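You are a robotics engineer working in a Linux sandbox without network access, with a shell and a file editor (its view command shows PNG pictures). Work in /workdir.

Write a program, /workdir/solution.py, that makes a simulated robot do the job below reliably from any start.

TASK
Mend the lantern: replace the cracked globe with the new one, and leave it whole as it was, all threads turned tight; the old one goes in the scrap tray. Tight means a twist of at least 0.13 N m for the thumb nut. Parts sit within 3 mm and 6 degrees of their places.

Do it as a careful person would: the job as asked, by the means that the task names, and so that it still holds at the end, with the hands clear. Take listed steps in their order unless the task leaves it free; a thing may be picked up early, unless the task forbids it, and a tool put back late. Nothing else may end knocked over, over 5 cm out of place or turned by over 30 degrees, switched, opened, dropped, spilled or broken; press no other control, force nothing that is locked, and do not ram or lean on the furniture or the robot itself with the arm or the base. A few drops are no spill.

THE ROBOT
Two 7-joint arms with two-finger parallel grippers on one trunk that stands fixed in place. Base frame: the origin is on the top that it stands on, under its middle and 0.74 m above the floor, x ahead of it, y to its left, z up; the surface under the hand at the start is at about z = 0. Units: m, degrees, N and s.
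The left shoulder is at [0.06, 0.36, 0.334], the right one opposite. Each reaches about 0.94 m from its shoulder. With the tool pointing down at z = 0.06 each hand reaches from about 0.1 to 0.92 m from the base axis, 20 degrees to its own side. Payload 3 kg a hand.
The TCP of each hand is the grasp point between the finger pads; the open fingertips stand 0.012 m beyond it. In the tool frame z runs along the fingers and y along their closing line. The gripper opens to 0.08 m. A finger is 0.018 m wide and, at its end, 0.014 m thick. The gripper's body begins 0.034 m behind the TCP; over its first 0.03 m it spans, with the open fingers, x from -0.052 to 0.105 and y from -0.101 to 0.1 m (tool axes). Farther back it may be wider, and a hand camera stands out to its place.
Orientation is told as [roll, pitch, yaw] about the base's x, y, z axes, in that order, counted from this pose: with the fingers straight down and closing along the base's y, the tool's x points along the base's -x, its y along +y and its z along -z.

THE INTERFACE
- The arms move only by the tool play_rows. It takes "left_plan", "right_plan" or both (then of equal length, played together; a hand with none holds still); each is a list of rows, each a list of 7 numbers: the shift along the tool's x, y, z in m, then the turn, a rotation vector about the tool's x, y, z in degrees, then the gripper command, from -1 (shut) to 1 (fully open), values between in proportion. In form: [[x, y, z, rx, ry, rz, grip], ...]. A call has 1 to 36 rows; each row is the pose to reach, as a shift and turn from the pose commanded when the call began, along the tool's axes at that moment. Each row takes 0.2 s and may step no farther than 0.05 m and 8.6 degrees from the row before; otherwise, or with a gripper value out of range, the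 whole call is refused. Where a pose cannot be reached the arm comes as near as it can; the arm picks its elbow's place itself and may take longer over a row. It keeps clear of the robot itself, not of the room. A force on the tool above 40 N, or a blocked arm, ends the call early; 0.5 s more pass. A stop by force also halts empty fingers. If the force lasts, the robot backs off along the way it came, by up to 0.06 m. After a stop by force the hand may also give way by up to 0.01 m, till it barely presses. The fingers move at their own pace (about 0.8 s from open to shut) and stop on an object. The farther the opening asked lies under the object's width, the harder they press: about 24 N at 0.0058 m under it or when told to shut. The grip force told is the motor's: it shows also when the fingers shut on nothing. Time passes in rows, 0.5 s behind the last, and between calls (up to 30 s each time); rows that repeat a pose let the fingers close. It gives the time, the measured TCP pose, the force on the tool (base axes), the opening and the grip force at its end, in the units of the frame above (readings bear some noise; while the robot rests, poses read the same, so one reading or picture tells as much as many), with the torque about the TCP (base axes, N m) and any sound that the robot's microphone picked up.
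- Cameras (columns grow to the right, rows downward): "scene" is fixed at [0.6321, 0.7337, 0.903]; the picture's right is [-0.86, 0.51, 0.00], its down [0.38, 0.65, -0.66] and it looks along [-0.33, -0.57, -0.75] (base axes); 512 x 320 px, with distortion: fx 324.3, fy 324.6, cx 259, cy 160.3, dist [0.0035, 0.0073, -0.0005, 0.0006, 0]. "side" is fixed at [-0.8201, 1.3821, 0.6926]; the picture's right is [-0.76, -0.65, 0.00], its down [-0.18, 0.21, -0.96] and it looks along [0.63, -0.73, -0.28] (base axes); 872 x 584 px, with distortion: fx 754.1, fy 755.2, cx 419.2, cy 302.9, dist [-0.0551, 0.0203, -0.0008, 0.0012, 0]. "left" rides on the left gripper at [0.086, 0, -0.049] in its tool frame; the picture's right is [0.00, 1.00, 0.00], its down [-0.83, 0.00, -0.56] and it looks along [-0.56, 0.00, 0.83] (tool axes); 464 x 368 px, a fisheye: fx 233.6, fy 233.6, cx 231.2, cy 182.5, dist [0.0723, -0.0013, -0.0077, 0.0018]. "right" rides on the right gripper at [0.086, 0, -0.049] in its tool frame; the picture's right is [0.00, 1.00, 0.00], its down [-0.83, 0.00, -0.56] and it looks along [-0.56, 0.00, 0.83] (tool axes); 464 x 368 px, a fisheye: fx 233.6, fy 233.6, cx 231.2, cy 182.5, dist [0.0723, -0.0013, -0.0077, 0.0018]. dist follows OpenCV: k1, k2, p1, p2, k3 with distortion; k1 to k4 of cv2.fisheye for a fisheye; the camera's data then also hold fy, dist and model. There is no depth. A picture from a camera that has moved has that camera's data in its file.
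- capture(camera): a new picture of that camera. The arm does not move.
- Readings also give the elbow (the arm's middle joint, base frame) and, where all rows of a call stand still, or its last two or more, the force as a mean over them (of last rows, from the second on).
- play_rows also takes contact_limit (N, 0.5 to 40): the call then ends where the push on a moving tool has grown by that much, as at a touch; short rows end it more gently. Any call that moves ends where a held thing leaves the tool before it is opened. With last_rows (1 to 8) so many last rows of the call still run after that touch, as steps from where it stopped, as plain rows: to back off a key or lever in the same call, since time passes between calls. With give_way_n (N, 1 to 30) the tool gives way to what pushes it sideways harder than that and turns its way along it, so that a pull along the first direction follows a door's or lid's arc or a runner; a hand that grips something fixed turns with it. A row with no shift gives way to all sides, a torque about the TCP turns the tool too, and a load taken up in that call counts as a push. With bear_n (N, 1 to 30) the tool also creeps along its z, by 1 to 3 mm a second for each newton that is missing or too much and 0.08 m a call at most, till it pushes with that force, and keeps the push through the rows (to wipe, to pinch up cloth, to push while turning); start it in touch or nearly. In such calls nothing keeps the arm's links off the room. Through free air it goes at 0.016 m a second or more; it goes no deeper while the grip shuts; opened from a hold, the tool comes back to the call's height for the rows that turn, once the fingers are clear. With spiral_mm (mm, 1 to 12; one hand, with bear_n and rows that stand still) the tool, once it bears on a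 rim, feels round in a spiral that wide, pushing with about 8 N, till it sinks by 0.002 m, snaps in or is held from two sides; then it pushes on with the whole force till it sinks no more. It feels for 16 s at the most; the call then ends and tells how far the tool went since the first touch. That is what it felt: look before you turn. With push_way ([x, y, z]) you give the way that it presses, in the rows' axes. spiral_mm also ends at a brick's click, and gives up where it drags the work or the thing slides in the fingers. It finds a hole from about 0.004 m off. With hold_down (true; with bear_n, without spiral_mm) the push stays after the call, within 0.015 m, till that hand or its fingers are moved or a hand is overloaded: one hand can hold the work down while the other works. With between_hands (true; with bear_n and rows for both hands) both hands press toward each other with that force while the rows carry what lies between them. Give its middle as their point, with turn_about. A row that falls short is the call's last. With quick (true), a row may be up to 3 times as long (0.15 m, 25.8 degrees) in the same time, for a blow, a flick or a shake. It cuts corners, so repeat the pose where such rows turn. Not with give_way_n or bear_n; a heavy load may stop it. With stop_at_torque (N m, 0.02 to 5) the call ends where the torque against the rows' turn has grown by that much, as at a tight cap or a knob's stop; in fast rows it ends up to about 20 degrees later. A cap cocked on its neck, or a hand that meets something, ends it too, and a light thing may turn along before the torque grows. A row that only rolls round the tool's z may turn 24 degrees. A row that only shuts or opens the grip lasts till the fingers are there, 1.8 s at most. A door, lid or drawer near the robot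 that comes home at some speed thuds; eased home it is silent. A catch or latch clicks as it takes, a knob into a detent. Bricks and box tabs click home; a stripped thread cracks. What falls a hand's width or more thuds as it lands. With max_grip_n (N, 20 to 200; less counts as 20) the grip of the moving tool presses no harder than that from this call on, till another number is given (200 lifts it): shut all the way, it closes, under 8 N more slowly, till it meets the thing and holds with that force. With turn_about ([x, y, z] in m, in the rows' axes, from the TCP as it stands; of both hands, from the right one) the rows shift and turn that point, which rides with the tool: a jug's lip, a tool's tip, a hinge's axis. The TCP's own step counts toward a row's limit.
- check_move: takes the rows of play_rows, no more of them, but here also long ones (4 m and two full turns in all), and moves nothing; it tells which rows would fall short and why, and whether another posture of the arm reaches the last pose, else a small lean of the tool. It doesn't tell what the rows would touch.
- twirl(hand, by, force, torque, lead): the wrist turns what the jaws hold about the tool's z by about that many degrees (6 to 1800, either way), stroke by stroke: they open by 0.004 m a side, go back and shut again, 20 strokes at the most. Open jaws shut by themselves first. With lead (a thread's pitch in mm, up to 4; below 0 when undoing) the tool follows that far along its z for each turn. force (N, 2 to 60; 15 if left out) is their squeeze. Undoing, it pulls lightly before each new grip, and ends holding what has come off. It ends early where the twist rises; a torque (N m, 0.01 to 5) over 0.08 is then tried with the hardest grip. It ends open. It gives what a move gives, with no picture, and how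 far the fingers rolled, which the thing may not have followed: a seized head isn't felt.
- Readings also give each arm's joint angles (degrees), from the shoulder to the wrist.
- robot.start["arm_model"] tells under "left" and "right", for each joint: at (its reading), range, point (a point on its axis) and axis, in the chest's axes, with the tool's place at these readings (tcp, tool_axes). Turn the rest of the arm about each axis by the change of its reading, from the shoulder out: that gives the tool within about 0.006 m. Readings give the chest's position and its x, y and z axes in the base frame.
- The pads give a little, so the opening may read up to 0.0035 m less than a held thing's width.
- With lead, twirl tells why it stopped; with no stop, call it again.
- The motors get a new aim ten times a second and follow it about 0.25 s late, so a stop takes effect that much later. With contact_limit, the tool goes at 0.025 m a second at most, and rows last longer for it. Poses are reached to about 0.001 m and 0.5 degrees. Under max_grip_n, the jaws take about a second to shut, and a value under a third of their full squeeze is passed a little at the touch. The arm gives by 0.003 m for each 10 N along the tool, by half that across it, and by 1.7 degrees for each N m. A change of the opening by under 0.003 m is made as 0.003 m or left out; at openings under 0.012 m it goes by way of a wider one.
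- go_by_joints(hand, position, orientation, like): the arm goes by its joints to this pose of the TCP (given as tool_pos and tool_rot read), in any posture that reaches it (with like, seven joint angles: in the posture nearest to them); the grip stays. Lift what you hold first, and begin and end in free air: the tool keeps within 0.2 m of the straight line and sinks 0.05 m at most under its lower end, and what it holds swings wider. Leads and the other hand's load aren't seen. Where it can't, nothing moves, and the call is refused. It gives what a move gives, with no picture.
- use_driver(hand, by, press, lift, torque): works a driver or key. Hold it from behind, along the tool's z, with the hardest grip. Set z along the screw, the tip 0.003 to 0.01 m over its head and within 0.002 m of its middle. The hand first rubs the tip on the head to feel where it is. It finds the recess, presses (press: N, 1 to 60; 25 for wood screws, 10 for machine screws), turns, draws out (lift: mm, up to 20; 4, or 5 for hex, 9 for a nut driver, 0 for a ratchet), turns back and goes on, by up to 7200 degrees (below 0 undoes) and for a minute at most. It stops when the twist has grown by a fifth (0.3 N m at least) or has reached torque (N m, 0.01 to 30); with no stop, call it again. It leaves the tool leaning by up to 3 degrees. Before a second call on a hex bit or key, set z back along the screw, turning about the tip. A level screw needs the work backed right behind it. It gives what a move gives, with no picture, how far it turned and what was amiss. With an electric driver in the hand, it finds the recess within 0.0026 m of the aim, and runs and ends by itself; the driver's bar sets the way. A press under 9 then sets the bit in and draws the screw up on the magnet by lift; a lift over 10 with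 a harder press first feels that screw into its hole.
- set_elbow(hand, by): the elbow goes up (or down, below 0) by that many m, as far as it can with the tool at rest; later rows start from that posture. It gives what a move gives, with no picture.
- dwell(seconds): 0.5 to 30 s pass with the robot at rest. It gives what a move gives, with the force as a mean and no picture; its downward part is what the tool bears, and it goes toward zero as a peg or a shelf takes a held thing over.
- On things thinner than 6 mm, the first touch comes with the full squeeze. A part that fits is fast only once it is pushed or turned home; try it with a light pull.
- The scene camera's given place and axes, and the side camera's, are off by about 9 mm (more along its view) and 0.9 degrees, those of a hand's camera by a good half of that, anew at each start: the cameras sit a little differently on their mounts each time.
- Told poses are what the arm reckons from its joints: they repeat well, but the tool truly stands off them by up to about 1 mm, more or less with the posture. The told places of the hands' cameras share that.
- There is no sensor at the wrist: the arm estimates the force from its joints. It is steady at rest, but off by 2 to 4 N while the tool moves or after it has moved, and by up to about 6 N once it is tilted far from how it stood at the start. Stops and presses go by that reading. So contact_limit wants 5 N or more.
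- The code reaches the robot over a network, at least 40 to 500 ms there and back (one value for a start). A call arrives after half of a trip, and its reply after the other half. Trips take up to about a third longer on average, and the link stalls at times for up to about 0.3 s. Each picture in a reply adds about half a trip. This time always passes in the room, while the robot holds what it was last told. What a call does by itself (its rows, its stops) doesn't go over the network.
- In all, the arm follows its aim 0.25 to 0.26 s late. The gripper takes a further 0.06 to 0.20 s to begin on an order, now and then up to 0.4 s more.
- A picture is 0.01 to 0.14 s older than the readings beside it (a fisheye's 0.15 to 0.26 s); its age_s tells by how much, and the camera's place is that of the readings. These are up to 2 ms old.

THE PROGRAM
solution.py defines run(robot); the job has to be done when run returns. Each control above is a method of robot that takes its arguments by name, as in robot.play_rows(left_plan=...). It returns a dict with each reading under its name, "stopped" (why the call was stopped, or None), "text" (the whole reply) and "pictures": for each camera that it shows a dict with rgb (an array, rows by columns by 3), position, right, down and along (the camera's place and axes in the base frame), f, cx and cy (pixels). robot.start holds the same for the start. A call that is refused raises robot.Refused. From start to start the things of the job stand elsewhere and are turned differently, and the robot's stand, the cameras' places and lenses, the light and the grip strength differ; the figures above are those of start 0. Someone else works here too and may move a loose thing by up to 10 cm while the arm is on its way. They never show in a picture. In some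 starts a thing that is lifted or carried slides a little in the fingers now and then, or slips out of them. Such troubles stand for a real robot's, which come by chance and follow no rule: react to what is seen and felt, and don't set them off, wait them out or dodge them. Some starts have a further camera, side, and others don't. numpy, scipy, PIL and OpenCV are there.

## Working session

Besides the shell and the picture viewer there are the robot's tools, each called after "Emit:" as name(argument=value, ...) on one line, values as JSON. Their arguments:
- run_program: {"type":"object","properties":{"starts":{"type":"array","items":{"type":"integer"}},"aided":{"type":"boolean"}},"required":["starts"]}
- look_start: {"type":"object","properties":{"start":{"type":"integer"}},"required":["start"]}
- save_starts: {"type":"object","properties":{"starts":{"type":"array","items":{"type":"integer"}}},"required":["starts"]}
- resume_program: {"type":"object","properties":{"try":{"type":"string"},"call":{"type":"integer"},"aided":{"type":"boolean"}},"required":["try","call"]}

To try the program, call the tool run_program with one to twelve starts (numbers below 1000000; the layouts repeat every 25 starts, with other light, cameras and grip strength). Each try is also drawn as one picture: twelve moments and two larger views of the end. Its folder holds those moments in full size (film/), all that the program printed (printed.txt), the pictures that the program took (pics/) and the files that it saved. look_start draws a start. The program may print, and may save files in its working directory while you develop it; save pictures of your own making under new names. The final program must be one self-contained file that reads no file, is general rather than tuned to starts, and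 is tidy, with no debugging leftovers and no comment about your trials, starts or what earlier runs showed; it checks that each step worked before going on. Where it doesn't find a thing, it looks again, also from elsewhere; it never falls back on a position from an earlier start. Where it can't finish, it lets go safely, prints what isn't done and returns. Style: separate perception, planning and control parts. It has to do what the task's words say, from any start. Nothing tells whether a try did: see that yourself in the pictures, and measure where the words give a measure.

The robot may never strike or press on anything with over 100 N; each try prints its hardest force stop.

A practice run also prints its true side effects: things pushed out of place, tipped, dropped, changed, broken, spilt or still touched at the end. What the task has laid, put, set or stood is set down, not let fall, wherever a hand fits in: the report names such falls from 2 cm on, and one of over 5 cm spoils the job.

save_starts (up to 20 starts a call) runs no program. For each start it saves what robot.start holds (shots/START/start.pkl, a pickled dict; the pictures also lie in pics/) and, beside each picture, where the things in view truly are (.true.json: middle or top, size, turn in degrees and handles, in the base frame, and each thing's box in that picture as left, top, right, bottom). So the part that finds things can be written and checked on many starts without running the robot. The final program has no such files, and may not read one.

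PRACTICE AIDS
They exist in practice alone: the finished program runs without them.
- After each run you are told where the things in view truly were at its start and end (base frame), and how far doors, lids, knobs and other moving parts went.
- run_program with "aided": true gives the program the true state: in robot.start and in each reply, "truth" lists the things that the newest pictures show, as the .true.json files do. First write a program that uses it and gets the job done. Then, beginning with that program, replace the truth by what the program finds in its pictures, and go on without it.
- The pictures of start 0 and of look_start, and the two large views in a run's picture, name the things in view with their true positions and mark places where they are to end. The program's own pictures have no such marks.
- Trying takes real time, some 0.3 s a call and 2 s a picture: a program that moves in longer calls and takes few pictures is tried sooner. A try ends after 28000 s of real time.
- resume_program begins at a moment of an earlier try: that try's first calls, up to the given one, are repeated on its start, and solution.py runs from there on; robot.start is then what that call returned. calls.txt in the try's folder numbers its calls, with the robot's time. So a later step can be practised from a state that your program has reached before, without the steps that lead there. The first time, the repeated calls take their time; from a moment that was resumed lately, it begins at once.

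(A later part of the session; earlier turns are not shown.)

```bash
cd /workdir; cat src/30_camera.py src/31_view.py src/32_map.py src/33_sight.py
```

```text
# ---------------------------------------------------------------- perception: the hand cameras

CAMERA = np.array([0.086, 0., -0.049])    # in the tool's frame
CAMERA_TILT = 34.
CAMERA_AXES = Rotation.from_euler('zy', [90, -CAMERA_TILT], degrees=True).as_matrix()
MOUNT_SPREAD = np.array([0.004, 0.004, 0.008, 0.008, 0.008, 0.008])   # in m and radians
# Corners of an open finger, and two points on the edge of the gripper's body, in the tool's frame.
HAND_CORNERS = np.array([(8.9, 55, 9.2), (8.5, 49.8, 9.8), (7.7, 40.2, 10.2), (9, 55, -4.1), (9.9, 48.9, -5.7),
                         (-8.9, 48.1, -6), (-9, 40, -5.2), (9.8, 66.6, -22.7), (-9.1, 55.4, -20.6), (9.2, 67.1, -31.4),
                         (14.4, 0, -35), (14.4, 80, -35), (-9, 40, 10), (-9, 52, -35)]) / 1000
# Edges between these corners, each with its brighter side on the same hand.
HAND_EDGES = ((1, 4), (4, 5), (2, 1), (5, 6), (3, 0), (7, 3), (9, 7), (5, 8), (11, 10))
FINGER_PIECES = ((0, 2, 12, 6, 5, 3), (3, 5, 8, 7), (7, 8, 13, 9))


def project(lens, points):
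    """The pixels of points that are given in a fisheye's axes."""
    x, y, z = np.moveaxis(np.float32(points), -1, 0)
    off_axis = np.hypot(x, y) + 1e-9
    angle = np.minimum(np.arctan2(off_axis, z), 1.5)
    scale = angle * np.polyval(np.float32([*lens['dist'][::-1], 1]), angle * angle) / off_axis
    return np.float32(np.stack([lens['f'] * scale * x + lens['cx'], lens['fy'] * scale * y + lens['cy']], -1))


def sample(image, pixels):
    """The image's values at these pixels; zero outside it."""
    shape = pixels.shape[:-1] + image.shape[2:]
    if not pixels.size:
        return np.zeros(shape, np.float32)
    return cv2.remap(np.float32(image), pixels.reshape(-1, pixels.shape[-2], 2), None, cv2.INTER_LINEAR).reshape(shape)


def climb(score, start, spread, rounds=12, count=200):
    """The values near start with the best score, by drawing ever closer round the best of a batch."""
    random, best, cover = np.random.default_rng(0), np.array(start, float), np.diag(np.square(spread))
    for _ in range(rounds):
        batch = random.multivariate_normal(best, cover, count, method='cholesky')
        elite = batch[np.argsort(-score(batch))[:count // 8]]
        cover = 0.3 * cover + 0.7 * (elite - best).T @ (elite - best) / len(elite)
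        best = elite.mean(0)
    return best


def find_mount(pictures):
    """How a camera truly sits on its hand (a shift and a turn in its axes), from where it shows the open fingers."""
    ends = np.array([HAND_CORNERS[list(edge[::side])] * [1, side, 1] for edge in HAND_EDGES for side in (1, -1)])
    shares = np.linspace(0.2, 0.8, 7)[:, None, None]
    points, onward = ((ends[:, 0] + s * (ends[:, 1] - ends[:, 0]) - CAMERA).reshape(-1, 3) @ CAMERA_AXES
                      for s in (shares, shares + 0.02))
    brightness = np.log(np.float32(np.median([picture['rgb'][..., 2] for picture in pictures], 0)) + 25)

    def pixels(points, mounts):
        return project(pictures[0], (points - mounts[:, None, :3]) @ Rotation.from_rotvec(mounts[:, 3:]).as_matrix())

    def score(mounts):
        place = pixels(points, mounts)
        along = pixels(onward, mounts) - place
        across = along[..., ::-1] * [1, -1] / np.linalg.norm(along, axis=-1, keepdims=True)
        return (sample(slope, place) * across).sum((1, 2)) - 0.1 * blur * np.square(mounts / MOUNT_SPREAD).sum(1)

    mount = np.zeros(6)
    for blur, share in ((6, 1.2), (3, 0.4), (1.2, 0.15)):
        slope = np.dstack(np.gradient(cv2.GaussianBlur(brightness, (0, 0), blur))[::-1]) * blur * 2.5
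        mount = climb(score, mount, MOUNT_SPREAD * [share, share, share, 0.5, 0.5, 0.5], 16, 400)
    return mount


SPACING = {'fine': 0.018, 'coarse': 0.035}    # radians between the points of an outline


def ramp(value, low, high):
    return np.clip((value - low) / (high - low), 0, 1)


def edge_map(rgb):
    """For each pixel the cosine and sine of twice an edge's direction, scaled from 0 (no edge) to 1 (on an edge)."""
    down, right = np.gradient(cv2.GaussianBlur(np.sqrt(np.float32(rgb) + 8), (0, 0), 1.), axis=(0, 1))
    xx, yy, xy = (right * right).sum(2), (down * down).sum(2), (right * down).sum(2)
    scale = cv2.dilate(xx + yy, np.ones((3, 3))) + 4 * np.median(xx + yy) + 0.03
    return np.dstack([xx - yy, 2 * xy]) / scale[..., None]


class View:
    """A picture from a hand's camera, with the camera's true place."""

    def __init__(self, picture, mount, opening):
        told = np.column_stack([picture[name] for name in ('right', 'down', 'along')])
        self.picture = picture
        self.eye, self.axes = picture['position'] + told @ mount[:3], told @ Rotation.from_rotvec(mount[3:]).as_matrix()
        self.tool_axes = told @ CAMERA_AXES.T
        self.tcp = picture['position'] - self.tool_axes @ CAMERA
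        logs = np.log(cv2.GaussianBlur(np.float32(picture['rgb']), (0, 0), 1.2) + 6)
        self.hue, self.light = logs[..., ::2] - logs[..., 1:2], logs.mean(2)
        edges = edge_map(picture['rgb'])
        self.edges = {'fine': edges, 'coarse': 1.4 * cv2.GaussianBlur(edges, (0, 0), 1.8)}
        self.colours = {}
        rows, columns = np.indices(self.light.shape)
        self.clear = np.uint8(np.hypot(rows - picture['cy'], columns - picture['cx']) < 1.15 * picture['f'])
        for side in (-1, 1):
            corners = (HAND_CORNERS - [0, 0.04 - opening / 2, 0]) * [1, side, 1]
            for piece in FINGER_PIECES:
                self.hide(self.tcp + corners[list(piece)] @ self.tool_axes.T)
        for y in np.arange(-0.1, 0.1, 0.02):
            body = [(0.0144, y + step, z) for step in (0, 0.02) for z in (-0.035, -0.06)]
            self.hide(self.tcp + body @ self.tool_axes.T)

    def pixels(self, points):
        return project(self.picture, (points - self.eye) @ self.axes)

    def hide(self, points):
        """Leave out what lies behind the solid with these corners."""
        hull = cv2.convexHull(np.int32(np.round(self.pixels(points))))
        cv2.fillConvexPoly(self.clear, hull, 0)
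        cv2.polylines(self.clear, [hull], True, 0, 5)

    def without(self, things):
        """The same view less what these things hide. things lists them with their feet."""
        view = copy(self)
        view.clear = self.clear.copy()
        for thing, foot in things:
            if thing is not TRAY and (foot - self.eye) @ self.axes[:, 2] > 0:
                view.hide(np.concatenate([foot + height * UP + drum.radius * level(np.arange(0., 360., 15))
                                          for drum in thing.shape for height in (drum.bottom, drum.top)]))
        return view

    def sort_colours(self, table_hue):
        """Rate each pixel for each colour. Hues count from the table's, which takes out the camera's cast."""
        red, blue = np.moveaxis(self.hue - np.float32(table_hue), -1, 0)
        table = 1 - ramp(np.hypot((red + 0.7 * blue) / 0.11, (blue - red + 0.05) / 0.2), 0.8, 1.2)
        light = self.light - np.average(self.light, weights=table + 0.01)
        green, scarlet = ramp(-red, 0.35, 0.55), ramp(red + blue, 0.3, 0.6)
        pale = ramp(blue - red, 0.1, 0.25) * ramp(light, -0.7, -0.3) * (1 - green)
        self.colours = dict(table=table, green=green, red=scarlet, amber=ramp(-blue, 0.15, 0.35) * (1 - green),
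                            pale=pale, glass=pale, white=pale * ramp(light, 0.15, 0.35),
                            black=ramp(-light, 0.4, 0.8) * (1 - green) * (1 - scarlet))

    def rate(self, outline, points, tangents, grain):
        """How well the picture bears out each point of the outline, for each of n placings; and which are in sight."""
        pixels = self.pixels(points)
        rating = np.zeros(pixels.shape[:2], np.float32)
        for colour in set(outline.colours):
            some = outline.colours == colour
            if colour:
                rating[:, some] = sample(self.colours[colour], pixels[:, some])
            else:
                middle = points[:, some].mean(0)
                x, y = (self.pixels(middle + 0.001 * tangents[some]) - self.pixels(middle)).T
                direction = np.column_stack([y * y - x * x, -2 * x * y]) / (x * x + y * y + 1e-9)[:, None]
                rating[:, some] = (sample(self.edges[grain], pixels[:, some]) * direction).sum(-1)
        return rating, sample(self.clear, pixels)


class Outline:
    """What a camera sees of a stack of things: points on their edges, and points on their faces with their colours."""

    def __init__(self, stack, eye, spacing):
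        """stack gives each thing's foot; spacing is the angle between points as seen from the eye."""
        drums = [(thing, drum, foot) for thing, foot in stack.items()
                 for drum in (GLOBE_RIM if thing is NEW_GLOBE and LANTERN in stack else thing.shape)]
        pieces = []
        for thing, drum, foot in drums:
            step = spacing * np.linalg.norm(foot + drum.top * UP - eye)
            headings = np.linspace(0, 360, int(6.3 * drum.radius / step) + 6, endpoint=False) + 7777 * drum.radius
            toward = (eye - foot)[:2]
            facing = np.degrees(np.arctan2(toward[1], toward[0]))
            half = np.degrees(np.arccos(drum.radius / max(drum.radius, np.hypot(*toward))))
            heights = np.arange(drum.bottom + step / 2, drum.top, 1.5 * step)[:, None, None] * UP
            sides, front = (foot + (heights + drum.radius * level(facing + half * np.array([-share, share]))).reshape(-1, 3)
                            for share in (1, 0.5))
            if thing is not TRAY:
                pieces += [(thing, foot + drum.radius * level(headings) + height * UP, level(headings + 90), '')
                           for height in {drum.bottom, drum.top}] + [(thing, sides, UP, '')]
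            if drum.colour:
                pieces.append((thing, front, UP, drum.colour))
            if drum.colour not in ('', 'glass'):
                pieces += [(thing, foot + 0.8 * drum.radius * level(headings[::2]) + height * UP, UP, drum.colour)
                           for height in {drum.bottom, drum.top}]
        owners, points, tangents, colours = (np.concatenate(column) for column in zip(*(
            (np.full(len(points), thing), points, np.broadcast_to(tangent, points.shape), np.full(len(points), colour, object))
            for thing, points, tangent, colour in pieces)))
        seen, rays = np.ones(len(points), bool), eye - points
        for thing, drum, foot in drums:
            if drum.colour:
                first, last = np.sort(np.clip((foot[2] + [[drum.bottom], [drum.top]] - points[:, 2]) / rays[:, 2], 0, 1), 0)
                offset = (points - foot)[:, :2]
                nearest = np.clip(-(offset * rays[:, :2]).sum(1) / np.square(rays[:, :2]).sum(1), first, last)
                behind = (np.linalg.norm(offset + nearest[:, None] * rays[:, :2], axis=1) < drum.radius - 0.0006) & (last > 1e-4)
                seen &= ~behind | ((drum.colour == 'glass') & (colours == ''))
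        self.points, self.tangents, self.owners, self.colours = points[seen], tangents[seen], owners[seen], colours[seen]


def shifted(stack, shift):
    return {thing: foot + shift for thing, foot in stack.items()}


def match(views, stack, moves, grain, only=None):
    """How well the views show the stack, or only that thing of it, after each of some similar moves.

    A move is a shift. It may come with a turn about the origin (a rotation vector), which is made first.
    """
    moves = np.pad(moves, ((0, 0), (0, 6 - moves.shape[1])))
    turns, usual = Rotation.from_rotvec(-moves[:, 3:]).as_matrix(), Rotation.from_rotvec(moves[:, 3:].mean(0))
    sums = np.zeros((2, 3, len(moves)))
    for view in views:
        outline = Outline(stack, usual.inv().apply(view.eye - moves[:, :3].mean(0)), SPACING[grain])
        rating, seen = view.rate(outline, outline.points @ turns + moves[:, None, :3], usual.apply(outline.tangents), grain)
        counts = (outline.owners == only) | (only is None)
        for total, some in zip(sums, (counts & (outline.colours == ''), counts & (outline.colours != ''))):
            total += (rating * seen)[:, some].sum(1), seen[:, some].sum(1), np.full(len(moves), some.sum())
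    edges, colours = sums[:, 0] / np.maximum(sums[:, 1], 0.4 * sums[:, 2] + 1e-6)
    if sums[:, 2, 0].all():
        return edges * (0.6 + 0.6 * colours) + 0.1 * colours
    return 1.2 * edges if sums[0, 2, 0] else colours - 0.25


def grid(reach, step):
    """Level shifts that fill a square."""
    ticks = np.arange(-reach, reach + step / 2, step)
    return np.stack(np.meshgrid(ticks, ticks, [0.]), -1).reshape(-1, 3)


def best_guesses(score, guesses, tile):
    """The best guess of each group, the likeliest first.

    A guess begins with a shift. Those of a group lie in one square of that width and are otherwise alike.
    """
    groups = np.unique(np.column_stack([np.round(guesses[:, :3] / tile), guesses[:, 3:]]), axis=0, return_inverse=True)[1]
    found = []
    for some in (guesses[groups == index] for index in np.unique(groups)):
        scores = score(some)
        found.append((scores.max(), some[scores.argmax()]))
    return [guess for _, guess in sorted(found, key=lambda entry: -entry[0])]


# ---------------------------------------------------------------- perception: the table

MAP_CORNER = np.array([-0.3, -0.9])
MAP_CELL = 0.01
MAP_SHAPE = (121, 181)
TALL, LOW, BEYOND = 0.28, 0.12, 0.06    # the most that stands up: a paper sign, other clutter, things off the table


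def map_points():
    """The places of the table map's cells."""
    return np.dstack([np.moveaxis(np.indices(MAP_SHAPE), 0, -1) * MAP_CELL + MAP_CORNER, np.zeros(MAP_SHAPE)])


def map_lookup(values, points):
    index = np.moveaxis((points[..., :2] - MAP_CORNER) / MAP_CELL, -1, 0)
    return ndimage.map_coordinates(values, index, order=1, mode='nearest')


def map_distance(cells):
    """How far each cell is from the nearest of these."""
    return ndimage.distance_transform_edt(~cells) * MAP_CELL if cells.any() else np.ones(MAP_SHAPE)


def patches(cells, least):
    """The cells that lie in patches of at least so many."""
    labels = ndimage.label(cells)[0]
    return cells & (np.bincount(labels.ravel())[labels] >= least)


def usual_hue(views):
    """The commonest hue of the table top between the arms."""
    ground = grid(0.2, 0.01) + [0.3, 0, 0]
    hues = np.concatenate([sample(view.hue, view.pixels(ground))[sample(view.clear, view.pixels(ground)) > 0.99] for view in views])
    hue = np.median(hues, 0)
    for _ in range(5):
        hue = hues[np.linalg.norm(hues - hue, axis=1) < 0.1].mean(0)
    return hue


def colour_votes(views, colour, points):
    """How many of the views show this colour at each point, and how many show the point at all."""
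    votes = [sample(np.dstack([view.colours[colour] * view.clear, view.clear]), view.pixels(points)) for view in views]
    return np.moveaxis(np.sum(votes, 0), -1, 0)


def table_top(views):
    """The cells within the table's edges."""
    labels = ndimage.label(ndimage.binary_opening(colour_votes(views, 'table', map_points())[0] > 0.8, iterations=2))[0]
    bare = labels == 1 + np.bincount(labels.ravel(), minlength=2)[1:].argmax()
    rows, columns = np.nonzero(bare)
    return cv2.fillConvexPoly(np.zeros(MAP_SHAPE, np.uint8), cv2.convexHull(np.column_stack([columns, rows])), 1) > 0


def clutter_heights(views, top, feet):
    """How high things may stand in each cell, apart from the robot and those with known feet.

    Space is empty where a camera sees the bare table through it.
    """
    ground = map_points()
    known = trunk_distance(ground) < 0.06
    for thing, foot in feet.items():
        known |= np.linalg.norm((ground - foot)[..., :2], axis=-1) < thing.radius + 0.04
    (bare, seen), white = colour_votes(views, 'table', ground), colour_votes(views, 'white', ground)[0]
    full = ndimage.binary_opening((bare < 0.7) & ~known, np.ones((3, 3)))
    paper = full & top & (trunk_distance(ground) > 0.15) & (ndimage.uniform_filter(white / (seen + 0.01), 5) > 0.4)
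    near_paper = map_distance(patches(ndimage.binary_opening(paper, iterations=2), 200)) < 0.12
    heights = np.zeros(MAP_SHAPE)
    for height in np.arange(0, TALL, 0.02):
        full &= colour_votes(views, 'table', ground + height * UP)[0] < 0.7
        heights[full] = height + 0.02
        full |= ndimage.binary_dilation(full & near_paper & top, np.ones((3, 3)))
    heights = np.minimum(heights, np.where(near_paper, TALL, np.where(top, LOW, BEYOND)))
    return np.maximum(heights, np.minimum(ndimage.maximum_filter(heights, 3), 0.04))


# ---------------------------------------------------------------- perception: finding things

FOUND = {'fine': 0.35, 'coarse': 0.27}    # least match of a stack, from near and from afar
SHOWN = {NUT: 0.22, HOOD: 0.35, GUARD: 0.3, REFLECTOR: 0.36, NEW_GLOBE: 0.2, OLD_GLOBE: 0.25}    # and of its uppermost part
HOLD_SPREAD = np.array([0.002, 0.002, 0.008, 0.12])   # of a held part: ahead, aside, up, lean in radians


def apart(places, others):
    """Which of the places are not taken by the other things, which are listed with their feet."""
    free = np.ones(len(places), bool)
    for thing, foot in others:
        free &= (np.linalg.norm((places - foot)[:, :2], axis=1) > thing.radius + 0.01) | (thing is TRAY)
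    return free


def covered(views, area):
    """Places in this area of the map where something may stand, since the views do not all show the bare table."""
    bare, seen = colour_votes(views, 'table', map_points())
    area = area & ndimage.binary_dilation(bare < 0.7 * seen, iterations=2)
    places = grid(0.9, 0.005) + [0.3, 0, 0]
    return places[map_lookup(np.float32(area), places) > 0.5]


class Sight:
    """Finds things in the pictures of the hands' cameras. A stack gives the feet of things that stand on one spot."""

    def __init__(self, pictures):
        """pictures holds, for each hand, some pictures of the table that were taken with open fingers."""
        self.mounts = {hand: find_mount(some) for hand, some in pictures.items()}
        self.hues = {hand: usual_hue([View(picture, self.mounts[hand], OPEN) for picture in some])
                     for hand, some in pictures.items()}

    def view(self, hand, picture, opening=OPEN):
        view = View(picture, self.mounts[hand], opening)
        view.sort_colours(self.hues[hand])
        return view

    @staticmethod
    def find(views, stack, shifts, others=(), grain='fine'):
        """The shift, near one of those given, at which the views show the stack; or None.

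        others lists things with their feet, where the stack cannot be.
        """
        shifts = shifts[apart(next(iter(stack.values())) + shifts, others)]
        best, least = None, FOUND[grain] - 0.05 * (GUARD in stack and HOOD not in stack and LANTERN in stack)
        for start in best_guesses(partial(match, views, stack, grain='coarse'), shifts, 0.04 if grain == 'fine' else 0.1)[:4]:
            shift = climb(lambda moves: match(views, stack, moves, grain) - 0.01 * np.square((moves - start)[:, 2] / 0.002),
                          start, [0.002, 0.002, 0.001], 8, 80)
            score = match(views, stack, shift[None], grain)[0]
            if score > least:
                best, least = shift, score
        return best

    def search(self, views, stack, area, others):
        """The level shift that takes a stack from the origin to where it stands in this area of the map; or None."""
        shift = self.find(views, stack, covered(views, area), others, 'coarse')
        return None if shift is None else shift * LEVEL

    @staticmethod
    def find_fallen(views, part, places, leans, grain):
        """Ways in which the part may rest near these places, the likeliest first.

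        Each is given as its match and its pose: the place under the part's middle, the heading and lean of its axis.
        """
        def score(poses, grain=grain):
            middles = poses[:, :3] + part.middle(poses[:, 4])[:, None] * UP
            moves = np.column_stack([middles, np.radians(poses[:, 4:]) * level(poses[:, 3] + 90)])
            return match(views, {part: -part.height / 2 * UP}, moves, grain)

        found = []
        for lean in leans if len(places) else ():
            headings = np.arange(0., 360., 10 if lean > 45 else 45) if lean % 180 else [0.]
            guesses = np.concatenate([np.pad(places, ((0, 0), (0, 2))) + [0, 0, 0, heading, lean] for heading in headings])
            for start in best_guesses(partial(score, grain='coarse'), guesses, 0.08)[:8]:
                spread = np.array([0.003, 0.003, 0.001, 5 if lean > 45 else 20, 2 if lean % 180 else 0.1])
                pose = climb(lambda poses: score(poses) - 0.003 * np.square((poses - start) / spread)[:, [2, 4]].sum(1),
                             start, spread, 8, 100)
                found.append((score(pose[None])[0], pose))
        return sorted((entry for entry in found if entry[0] > FOUND[grain]), key=lambda entry: -entry[0])

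    @staticmethod
    def shows(view, stack, part):
        """Whether this part of the stack is there."""
        return match([view], stack, np.zeros((1, 3)), 'fine', part)[0] > SHOWN[part]

    def raised(self, view, stack):
        """Whether the stack has been lifted off the table."""
        shift = self.find([view], stack, np.concatenate([grid(0.004, 0.002) + height * UP for height in (0, 0.006, 0.012)]))
        return shift is not None and shift[2] > 0.005

    @staticmethod
    def hold(view, stack):
        """How a stack sits in the fingers: its shift from these feet, and its lean about the tool's y."""
        aside = view.tool_axes[:, 1]
        basis = np.zeros((4, 6))
        basis[:3, :3], basis[3, 3:] = (np.cross(UP, aside), aside, UP), aside * (NUT not in stack)

        def score(values, grain='fine'):
            moves = values @ basis + np.pad(view.tcp, (0, 3))
            return match([view], shifted(stack, -view.tcp), moves, grain) - 0.01 * np.square(values / HOLD_SPREAD).sum(1)

        ticks = [-0.003, 0, 0.003], [0.], np.arange(-0.02, 0.005, 0.002), np.radians(np.arange(-18, 19, 6))
        values = np.stack(np.meshgrid(*ticks), -1).reshape(-1, 4)
        starts = np.zeros(4), values[score(values, 'coarse').argmax()]
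        values = max((climb(score, start, [0.0012, 0.001, 0.0015, 0.04], 10, 120) for start in starts),
                     key=lambda values: score(values[None])[0])
        return (values @ basis)[:3], np.degrees(values[3]) * (NUT not in stack)
```

```bash
cd /workdir; cat src/40_planning.py
```

```text
# ---------------------------------------------------------------- planning

SPACE_CORNER = np.array([-0.5, -1.1, -0.02])
SPACE_CELL = 0.02
SPACE_SHAPE = (76, 111, 60)
LOOK_RISE = 0.06        # a look pose lies so far above the grasp
LOOK_BACK = 0.04        # and, for tilted fingers, so far behind it
ENTRY_HEIGHT = 0.24     # no joint move ends lower than this
OVER_ROD = 0.212        # height of a part's foot while it is carried over the lantern
OVER_TABLE = 0.055      # and while it is carried over the table or the tray
BESIDE = 0.125          # so far from the rod a part goes from the one height to the other
ROOM = 0.012            # least clearance of a planned move
OWN_ROOM, ARMS_ROOM = 0.012, 0.018    # what the robot adds to that within an arm, and between the arms
JOINT_ROOM = 7.
LEAST_FREEDOM = 0.004
LEAST_SWING = 50.       # of the hand over the nut
SLACKS = (1., 0.5, 0.25)    # the shares of these margins that are tried in turn
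ANY_TURN = np.arange(-180., 181., 15)


def other(hand):
    return HANDS[hand == 'left']


def ball_gaps(a, a_radii, b, b_radii):
    """The least gap between two sets of balls, for each of n postures."""
    a, b = a.astype(np.float32), b.astype(np.float32)
    squares = (a * a).sum(-1)[:, :, None] + (b * b).sum(-1)[:, None] - 2 * a @ b.transpose(0, 2, 1)
    return (np.sqrt(np.abs(squares)) - np.float32(a_radii[:, None] + b_radii)).min((1, 2))


class World:
    """What stands on the table: the clutter as a height map, the things as upright cylinders."""

    def __init__(self, heights, top):
        self.feet = {}
        self.lying = {}     # the heading and lean of the axes of parts that have fallen
        self.inside = map_distance(~top)
        self.open = top & (map_distance(heights == 0) < 0.035) & (trunk_distance(map_points()) > 0)
        cells = np.moveaxis(np.indices(SPACE_SHAPE), 0, -1) * SPACE_CELL + SPACE_CORNER
        self.field = trunk_distance(cells)
        for height in np.unique(heights[heights > 0]):
            across = map_lookup(map_distance(heights >= height), cells[:, :, 0])
            self.field = np.minimum(self.field, np.hypot(across[..., None], np.maximum(cells[..., 2] - height, 0)) - 0.01)

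    def changed(self, feet):
        """The same world with these things elsewhere, or gone (None)."""
        world = copy(self)
        world.feet = {thing: foot for thing, foot in (self.feet | feet).items() if foot is not None}
        return world

    def distance(self, points):
        """Distance of points from the clutter and the trunk."""
        index = np.moveaxis((points - SPACE_CORNER) / SPACE_CELL, -1, 0)
        return ndimage.map_coordinates(self.field, index, order=1, mode='nearest')

    def rest(self, hand):
        """The posture of an idle arm. Its shoulder turns its narrow side to a lantern that stands close by."""
        x, y, _ = ARM_FOOT - self.feet.get(LANTERN, 0 * UP) * MIRROR[hand]
        turn = np.clip(np.degrees(np.arctan2(x, -y)), -60, 60) * (np.hypot(x, y) < 0.22)
        return REST + turn * np.array([1, 0, -1, 0, 0, 0, 0])

    def extent(self, thing):
        """The radius and height of the room that a thing takes."""
        if thing not in self.lying:
            return thing.radius, thing.height
        return np.hypot(thing.radius, thing.height / 2), max(2 * thing.radius, thing.height)

    def way_out(self, part):
        """The small first step that frees a part which stands close to something fixed."""
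        foot = self.feet[part]
        if LANTERN in self.things_at(foot):
            return np.zeros(3)
        steps = np.concatenate([length * level(np.arange(0., 360., 30)) for length in np.arange(0, 0.031, 0.005)])
        room = self.distance(foot + steps + 0.07 * UP) - part.radius
        step = steps[np.argmax(np.minimum(room, ROOM + 0.003) - 0.1 * np.linalg.norm(steps, axis=1))]
        return step + 0.005 * UP * step.any()

    def things_at(self, point):
        """The things that stand on this spot, one on top of the other."""
        return [thing for thing, foot in self.feet.items() if np.hypot(*(foot - point)[:2]) < 0.035]

    def stack(self, thing):
        """The feet of all that stands on the same spot as this thing."""
        return {part: self.feet[part] for part in self.things_at(self.feet[thing])}

    def others(self, things):
        """The other things, with their feet."""
        return [(thing, foot) for thing, foot in self.feet.items() if thing not in things]

    def riders(self, part):
        """The things that go along when the part is lifted, itself included."""
        stack = self.things_at(self.feet[part])
        return [part] + [REFLECTOR] * (part in (OLD_GLOBE, NEW_GLOBE) and REFLECTOR in stack)

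    def clearance(self, hand, joints, idle=None, skip=(), load=None):
        """The least room round the arm in each posture.

        idle is the other arm's posture unless it rests, skip lists things to leave out, load is (part, grasp) of what is held.
        """
        balls, tcp = arm_balls(hand, joints)
        idle = self.rest(other(hand)) if idle is None else idle
        moving, radii = balls[:, 4:], BALL_RADIUS[4:]
        links, wrist, shoulder = (BALL_LINK > 0) & (BALL_LINK < 7), slice(23, None), slice(0, 9)
        rooms = [(self.distance(moving) - radii).min(1),
                 (balls[:, links, 2] - BALL_RADIUS[links]).min(1),
                 ball_gaps(balls[:, wrist], BALL_RADIUS[wrist], balls[:, shoulder], BALL_RADIUS[shoulder]) - OWN_ROOM,
                 ball_gaps(moving, radii, arm_balls(other(hand), idle)[0], BALL_RADIUS) - ARMS_ROOM]
        if load:
            part, grasp = load
            rooms += [self.distance(tcp + (rise - grasp.height) * UP) - part.radius for rise in (0.01, part.height)]
        for thing, foot in self.feet.items():
            if thing not in skip:
                radius, top = np.add(self.extent(thing), (0, foot[2]))
                across = np.maximum(np.linalg.norm(moving[..., :2] - foot[:2], axis=-1) - radius, 0)
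                rooms.append((np.hypot(across, np.maximum(moving[..., 2] - top, 0)) - radii).min(1))
                if load:
                    across = np.linalg.norm(tcp[:, :2] - foot[:2], axis=-1) - radius - part.radius
                    rooms.append(np.where(tcp[:, 2] - grasp.height - top > ROOM, 1, across))
        return np.min(rooms, 0)

    def free_spots(self, part, lanes=()):
        """Places on the table where the part can stand, clear of all else and of the lanes (rows of x, y, z, radius)."""
        spots = map_points()[::3, ::3].reshape(-1, 3)
        free = np.minimum(self.distance(spots + 0.02 * UP), map_lookup(self.inside, spots) - 0.02) > part.radius + 0.03
        free &= spots[:, 0] > 0.05
        for thing, foot in self.feet.items():
            if thing is not part:
                free &= np.linalg.norm(spots[:, :2] - foot[:2], axis=1) > self.extent(thing)[0] + part.radius + 0.04
        spots = spots[free]
        for x, y, z, radius in lanes:
            if z - radius < part.height + 2 * ROOM:
                spots = spots[np.hypot(spots[:, 0] - x, spots[:, 1] - y) > radius + part.radius + 2 * ROOM]
        return spots


def grasp_point(foot, heading, grasp):
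    """Where the TCP is while it holds a part that stands here."""
    return foot + grasp.height * UP - grasp.short * level(heading)


def look_point(foot, heading, grasp):
    """Where the TCP is for a look at a part that it is to take, or has let go."""
    return grasp_point(foot, heading, grasp) + LOOK_RISE * UP - LOOK_BACK * grasp.tilt / 75 * level(heading)


def entry_point(point):
    """The point in free air above this one."""
    return point + np.maximum(ENTRY_HEIGHT - point[..., 2:], 0) * UP


class Ways:
    """Many ways for one arm to do a move, followed side by side. Those that fail drop out.

    slack scales the margins that a way has to keep.
    """

    def __init__(self, world, hand, slack=1., **columns):
        self.world, self.hand, self.slack = world, hand, slack
        count = len(columns['joints'])
        self.columns = dict(room=np.ones(count), joint_room=np.full(count, 90.), freedom=np.ones(count)) | columns

    def __len__(self):
        return len(self.columns['joints'])

    def __getitem__(self, name):
        return self.columns[name]

    def take(self, index=slice(None), **columns):
        """Some of the ways, with new columns."""
        kept = {name: column[index] for name, column in self.columns.items()}
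        return Ways(self.world, self.hand, self.slack, **kept | columns)

    def arrive(self, point, heading, tilt, rounds, **check):
        """The ways that get to these poses from where they are."""
        joints, miss, freedom = solve_ik(self.hand, self['joints'], point, tool_axes(heading, tilt), rounds)
        ways = self.take(joints=joints, point=point, heading=heading, tilt=tilt, freedom=np.minimum(self['freedom'], freedom),
                         joint_room=np.minimum(self['joint_room'], joint_room(joints)))
        ways = ways.take((miss < 0.002) & (ways['joint_room'] > JOINT_ROOM * self.slack)
                         & (ways['freedom'] > LEAST_FREEDOM * self.slack))
        if len(ways):
            ways = ways.take(room=np.minimum(ways['room'], self.world.clearance(self.hand, ways['joints'], **check)))
        return ways.take(ways['room'] > ROOM * self.slack)

    def follow(self, point, turn=0., pitch=0., **check):
        """The ways that get along a straight line to these points while their heading and tilt change so much."""
        ways = self.take(shift=point - self['point'], spin=turn + np.zeros(len(self)), pitch=pitch + np.zeros(len(self)))
        steps = int(max(np.linalg.norm(ways['shift'], axis=1).max(initial=0) / 0.035,
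                        np.hypot(ways['spin'], ways['pitch']).max(initial=0) / 12)) + 1
        for _ in range(steps):
            if len(ways):
                ways = ways.arrive(ways['point'] + ways['shift'] / steps, ways['heading'] + ways['spin'] / steps,
                                   ways['tilt'] + ways['pitch'] / steps, 2, **check)
        return ways

    def with_swing(self, **check):
        """The ways in which the hand has room to roll to and fro."""
        reach = []
        for sense in (-1, 1):
            free, angle = np.ones(len(self), bool), np.zeros(len(self))
            for step in range(10, 101, 10):
                joints = self['joints'] + sense * step * np.eye(7)[6]
                if free.any():
                    free &= (joint_room(joints) > JOINT_ROOM) & (self.world.clearance(self.hand, joints, **check) > ROOM / 2)
                angle[free] = step
            reach.append(sense * angle)
        ways = self.take(hindrance=self['hindrance'] + (200 - reach[1] + reach[0]) / 50)
        return ways.take(reach[1] - reach[0] >= LEAST_SWING * self.slack)

    def free_turn(self, sense, **check):
        """How far the hand of a single way can turn on the spot in this sense."""
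        ways = self
        for turn in range(0, 90, 10):
            ways = ways.follow(ways['point'], 10 * sense, **check)
            if not (len(ways) and JOINT_MIN[6] + 20 < ways['joints'][0, 6] < JOINT_MAX[6] - 20):
                return turn * sense
        return 90 * sense

    def first(self):
        return {name: column[0] for name, column in self.columns.items()}

    def merit(self):
        return (np.minimum(self['room'], 0.035) / 0.01 + np.minimum(self['joint_room'], 25) / 12
                + np.minimum(self['freedom'], 0.02) / 0.01 - self.columns.get('hindrance', 0))

    def best(self, count, cost=0.):
        return self.take(np.argsort(cost - self.merit())[:count])


@dataclass
class Plan:
    """How a part is taken, and where it goes."""
    hand: str
    grasp: Grasp
    entry: np.ndarray           # the posture in which the hand starts down
    heading: float              # of the fingers at the grasp
    merit: float
    goal: np.ndarray = None
    exit: np.ndarray = None     # the posture in which the hand ends, over the goal
    lanes: np.ndarray = None    # the room that the arm takes at both ends


class Planner:
    """Finds ways to move parts.

    slack scales the margins that they have to keep. failed lists the parts and plans that did not work out.
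    """

    def __init__(self, world, random, slack=1., failed=()):
        self.world, self.random, self.slack, self.failed = world, random, slack, failed

    def postures(self, hand, points, headings, tilt, tries, **check):
        """Postures that put the tool at one of the points, with the heading that belongs to it."""
        points, headings = np.repeat(points, tries, 0), np.repeat(headings, tries).astype(float)
        seeds = self.random.uniform([-120, -60, -120, 60, -140, 20, -170], [120, 80, 120, 165, 140, 150, 80],
                                    (len(headings), 7))
        ways = Ways(self.world, hand, self.slack, joints=seeds)
        ways = ways.arrive(points, headings, np.full(len(ways), float(tilt)), 25, **check)
        return ways.take(np.unique(np.round(ways['joints'] / 12), axis=0, return_index=True)[1])

    def pick_ways(self, hand, part, grasp):
        """Ways to come down on the part and take hold of it."""
        foot = self.world.feet[part]
        there = self.world.things_at(foot)
        headings, tries = np.arange(0., 360., 7.5 if grasp.tilt > 45 else 15), 40
        if grasp.spin is not None:
            headings, tries = np.array([self.world.lying[part][0] + grasp.spin]), 300
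        ways = self.postures(hand, grasp_point(foot, headings, grasp), headings, grasp.tilt, tries, skip=there)
        ways = ways.follow(look_point(foot, ways['heading'], grasp), skip=there)
        ways = ways.follow(entry_point(ways['point']), skip=there)
        ways = ways.take(entry=ways['joints'], first=ways['heading'])
        for place in (look_point, grasp_point):
            ways = ways.follow(place(foot, ways['heading'], grasp), skip=there)
        hindrance = np.zeros(len(ways))
        for thing, plan in self.failed:
            hindrance += 4 * (thing is part and plan.hand == hand) * (np.abs(ways['entry'] - plan.entry).max(1) < 40)
        return ways.take(held=ways['joints'], hindrance=hindrance)

    def stops(self, ways, part, grasp):
        """The corners of the ways' carrying paths, as the TCP's place with the turn and the pitch up to there (n, 5, 5).

        Unless it is a high one, a path keeps low while it is not over the lantern.
        """
        foot, put = self.world.feet[part], grasp.put or grasp
        goal, turn, high = ways['goal'], ways['turn'], ways['high']
        off, onto = (LANTERN in self.world.things_at(place) for place in (foot, goal[0]))
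        low = max(OVER_TABLE, 0.025 + foot[2] * (not off), 0.025 + goal[0, 2] * (not onto))
        first, second = (np.where(over, OVER_ROD + max(put.height, part.height), low + put.height)[:, None] * UP
                         for over in (off | high & (not onto), np.full(len(high), onto)))
        near = np.minimum(BESIDE / (1e-6 + np.linalg.norm((goal - foot) * LEVEL, axis=1)), 1)
        share = np.where(high, not onto, near if off else 1 - near * onto)
        early = np.where(high, not onto, not off) * turn
        out = ways['point'] + self.world.way_out(part)
        end = grasp_point(goal, ways['heading'] + turn, put) * LEVEL
        bend = (out + share[:, None] * (end - out)) * LEVEL
        points = np.stack([out, out * LEVEL + first, bend + first, bend + second, end + second], 1)
        turns = np.column_stack([0 * turn, 0 * turn, early, 0 * turn, turn - early])
        return np.dstack([points, turns, np.outer(put.tilt - ways['tilt'], [0, 0, 1, 0, 0])])

    def carry_ways(self, ways, part, grasp, goals, turns, count):
        """Ways on from a hold of the part: up, across to one of the goals, down and away."""
        foot, put = self.world.feet[part], grasp.put or grasp
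        there, carried = self.world.things_at(foot), self.world.riders(part)
        which, goal, turn, high = np.indices((len(ways), len(goals), len(turns), 2)).reshape(4, -1)
        length = np.linalg.norm(goals[goal, :2] - foot[:2], axis=1) / 0.12 + np.abs(turns[turn]) / 120
        effort = length + high * (1.5 + length / 2)
        chosen = np.argsort(length + high + 1.5 * np.log(self.random.exponential(size=len(effort))))[:count]
        ways = ways.take(which[chosen], goal=goals[goal[chosen]], turn=turns[turn[chosen]], high=high[chosen] > 0,
                         effort=effort[chosen])
        ways = ways.take(stops=self.stops(ways, part, grasp))
        for index in range(5):
            stop, check = ways['stops'][:, index], dict(skip=there) if index < 2 else dict(skip=carried, load=(part, put))
            ways = ways.follow(stop[:, :3], stop[:, 3], stop[:, 4], **check)
        at_goal = self.world.things_at(goals[0]) + carried
        ways = ways.follow(grasp_point(ways['goal'], ways['heading'], put), skip=at_goal, load=(part, put))
        ways = ways.take(placed=ways['joints'])
        ways = ways.follow(look_point(ways['goal'], ways['heading'], put), skip=at_goal)
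        return ways.follow(entry_point(ways['point']), skip=at_goal)

    def all_ways(self, part, grasps, goals, turns=ANY_TURN):
        """For each grasp and hand that can take the part to one of the goals, the ways to do so."""
        for grasp in grasps if len(goals) else ():
            for hand in HANDS:
                ways = self.pick_ways(hand, part, grasp)
                if len(ways):
                    ways = self.carry_ways(ways.best(80), part, grasp, np.array(goals), np.array(turns, float), 2000)
                if len(ways):
                    yield grasp, ways

    def transfer(self, part, grasps, goals, postures, turns=ANY_TURN):
        """The best way to take the part to one of the goals, or None. postures tells how the arms stand now."""
        plans = []
        for grasp, ways in self.all_ways(part, grasps, goals, turns):
            cost = ways['effort'] + np.abs(ways['entry'] - postures[ways.hand]).max(1) / 150
            way = ways.best(1, cost).first()
            balls = arm_balls(ways.hand, np.array([way['held'], way['placed']]))[0]
            lanes = np.concatenate([balls, np.tile(BALL_RADIUS[:, None], (2, 1, 1))], 2).reshape(-1, 4)
            merit = (ways.merit() - cost).max() - abs(grasp.tilt) / 20
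            plans.append(Plan(ways.hand, grasp, way['entry'], way['first'], merit, way['goal'], way['joints'], lanes))
        return max(plans, key=lambda plan: plan.merit, default=None)

    def turning(self):
        """The way to come down on the nut that leaves the most room to turn it, or None."""
        plans = []
        for hand in HANDS:
            ways = self.pick_ways(hand, NUT, NUT.fit).with_swing(skip=self.world.stack(NUT)).best(1)
            if len(ways):
                plans.append(Plan(hand, NUT.fit, ways['entry'][0], ways['first'][0], ways.merit()[0]))
        return max(plans, key=lambda plan: plan.merit, default=None)

    def spots_in_reach(self, part, grasps, goal, spots):
        """Those of the spots from which the part could be taken to the goal."""
        planner = Planner(self.world.changed({part: goal}), self.random, self.slack)
        found = [ways['goal'][ways.merit() > ways.merit().max() - 2] for _, ways in planner.all_ways(part, grasps, spots)]
        return np.unique(np.concatenate(found), axis=0) if found else spots[:0]

    def share_out_table(self, postures):
        """A spot for each part, such that none is in the way when another goes on or off the lantern.

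        The new globe keeps its place if it can.
        """
        lantern, place = self.world.feet[LANTERN], self.world.feet[NEW_GLOBE]
        for keep_place, slack in ((True, 1), (False, 1), (True, 0.5), (False, 0.5), (True, 0.5), (False, 0.5)):
            world = self.world.changed({part: None for part in self.world.feet if part.fit})
            planner, lanes, spots = Planner(world, self.random, slack), [(*place, NEW_GLOBE.radius + 0.03)], {}
            for part in (NEW_GLOBE, OLD_GLOBE, GUARD, HOOD, NUT):
                choices = [world.free_spots(part, lanes)]
                if part is NEW_GLOBE:
                    choices = [place[None] if keep_place else planner.spots_in_reach(part, part.loose, place, choices[0])]
                if part is OLD_GLOBE:
                    tray = world.feet[TRAY] + TRAY_FLOOR * UP
                    choices.insert(0, planner.spots_in_reach(part, part.loose, tray, choices[0]))
                world.feet[part] = lantern + part.seat * UP
                plan = next(filter(None, (planner.transfer(part, [part.fit], goals, postures) for goals in choices)), None)
                if plan is None:
                    break
                spots[part] = world.feet[part] = plan.goal
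                lanes += list(plan.lanes)
            else:
                return spots
        return {}

    def route(self, hand, start, goal, **check):
        """Postures that lead from start to goal, straight in the joints from each to the next; or None."""
        ends = np.array([start, goal])
        margin = min(0.03, 0.8 * self.world.clearance(hand, ends, **check).min())
        floor = min(NUT.seat + NUT.height, arm_balls(hand, ends)[0][:, 9:, 2].min() - 0.02)

        def clear(a, b):
            a, b = np.broadcast_arrays(a, b)
            good = np.ones(len(a), bool)
            for share in self.random.permutation(np.linspace(0, 1, int(np.abs(a - b).max(initial=0) / 3) + 2)):
                if good.any():
                    joints = (a + share * (b - a))[good]
                    good[good] = ((self.world.clearance(hand, joints, **check) > margin)
                                  & (arm_balls(hand, joints)[0][:, 9:, 2].min(1) > floor))
            return good

        if clear(ends[:1], goal)[0]:
            return [goal]
        for spread in (15, 30, 45, 60, 60, 90, 90):
            vias = start + self.random.uniform(0, 1, (200, 1)) * (goal - start) + self.random.normal(0, spread, (200, 7))
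            vias = np.clip(vias, JOINT_MIN + 15, JOINT_MAX - 15)
            tcp = arm_balls(hand, vias)[1]
            vias = vias[(tcp[:, 2] < 0.8) & (tcp[:, 0] > -0.1)]
            first, second = vias[clear(start, vias)], vias[clear(vias, goal)]
            pairs = np.array([(a, b) for a in first for b in second]).reshape(-1, 2, 7)
            length = np.linalg.norm(np.diff(pairs, axis=1, prepend=ends[None, :1].repeat(len(pairs), 0),
                                            append=ends[None, 1:].repeat(len(pairs), 0)), axis=2).sum(1)
            pairs = pairs[np.argsort(length)[:150]]
            for a, b in pairs[clear(pairs[:, 0], pairs[:, 1])][:1]:
                return [a, b, goal]
        return None
```

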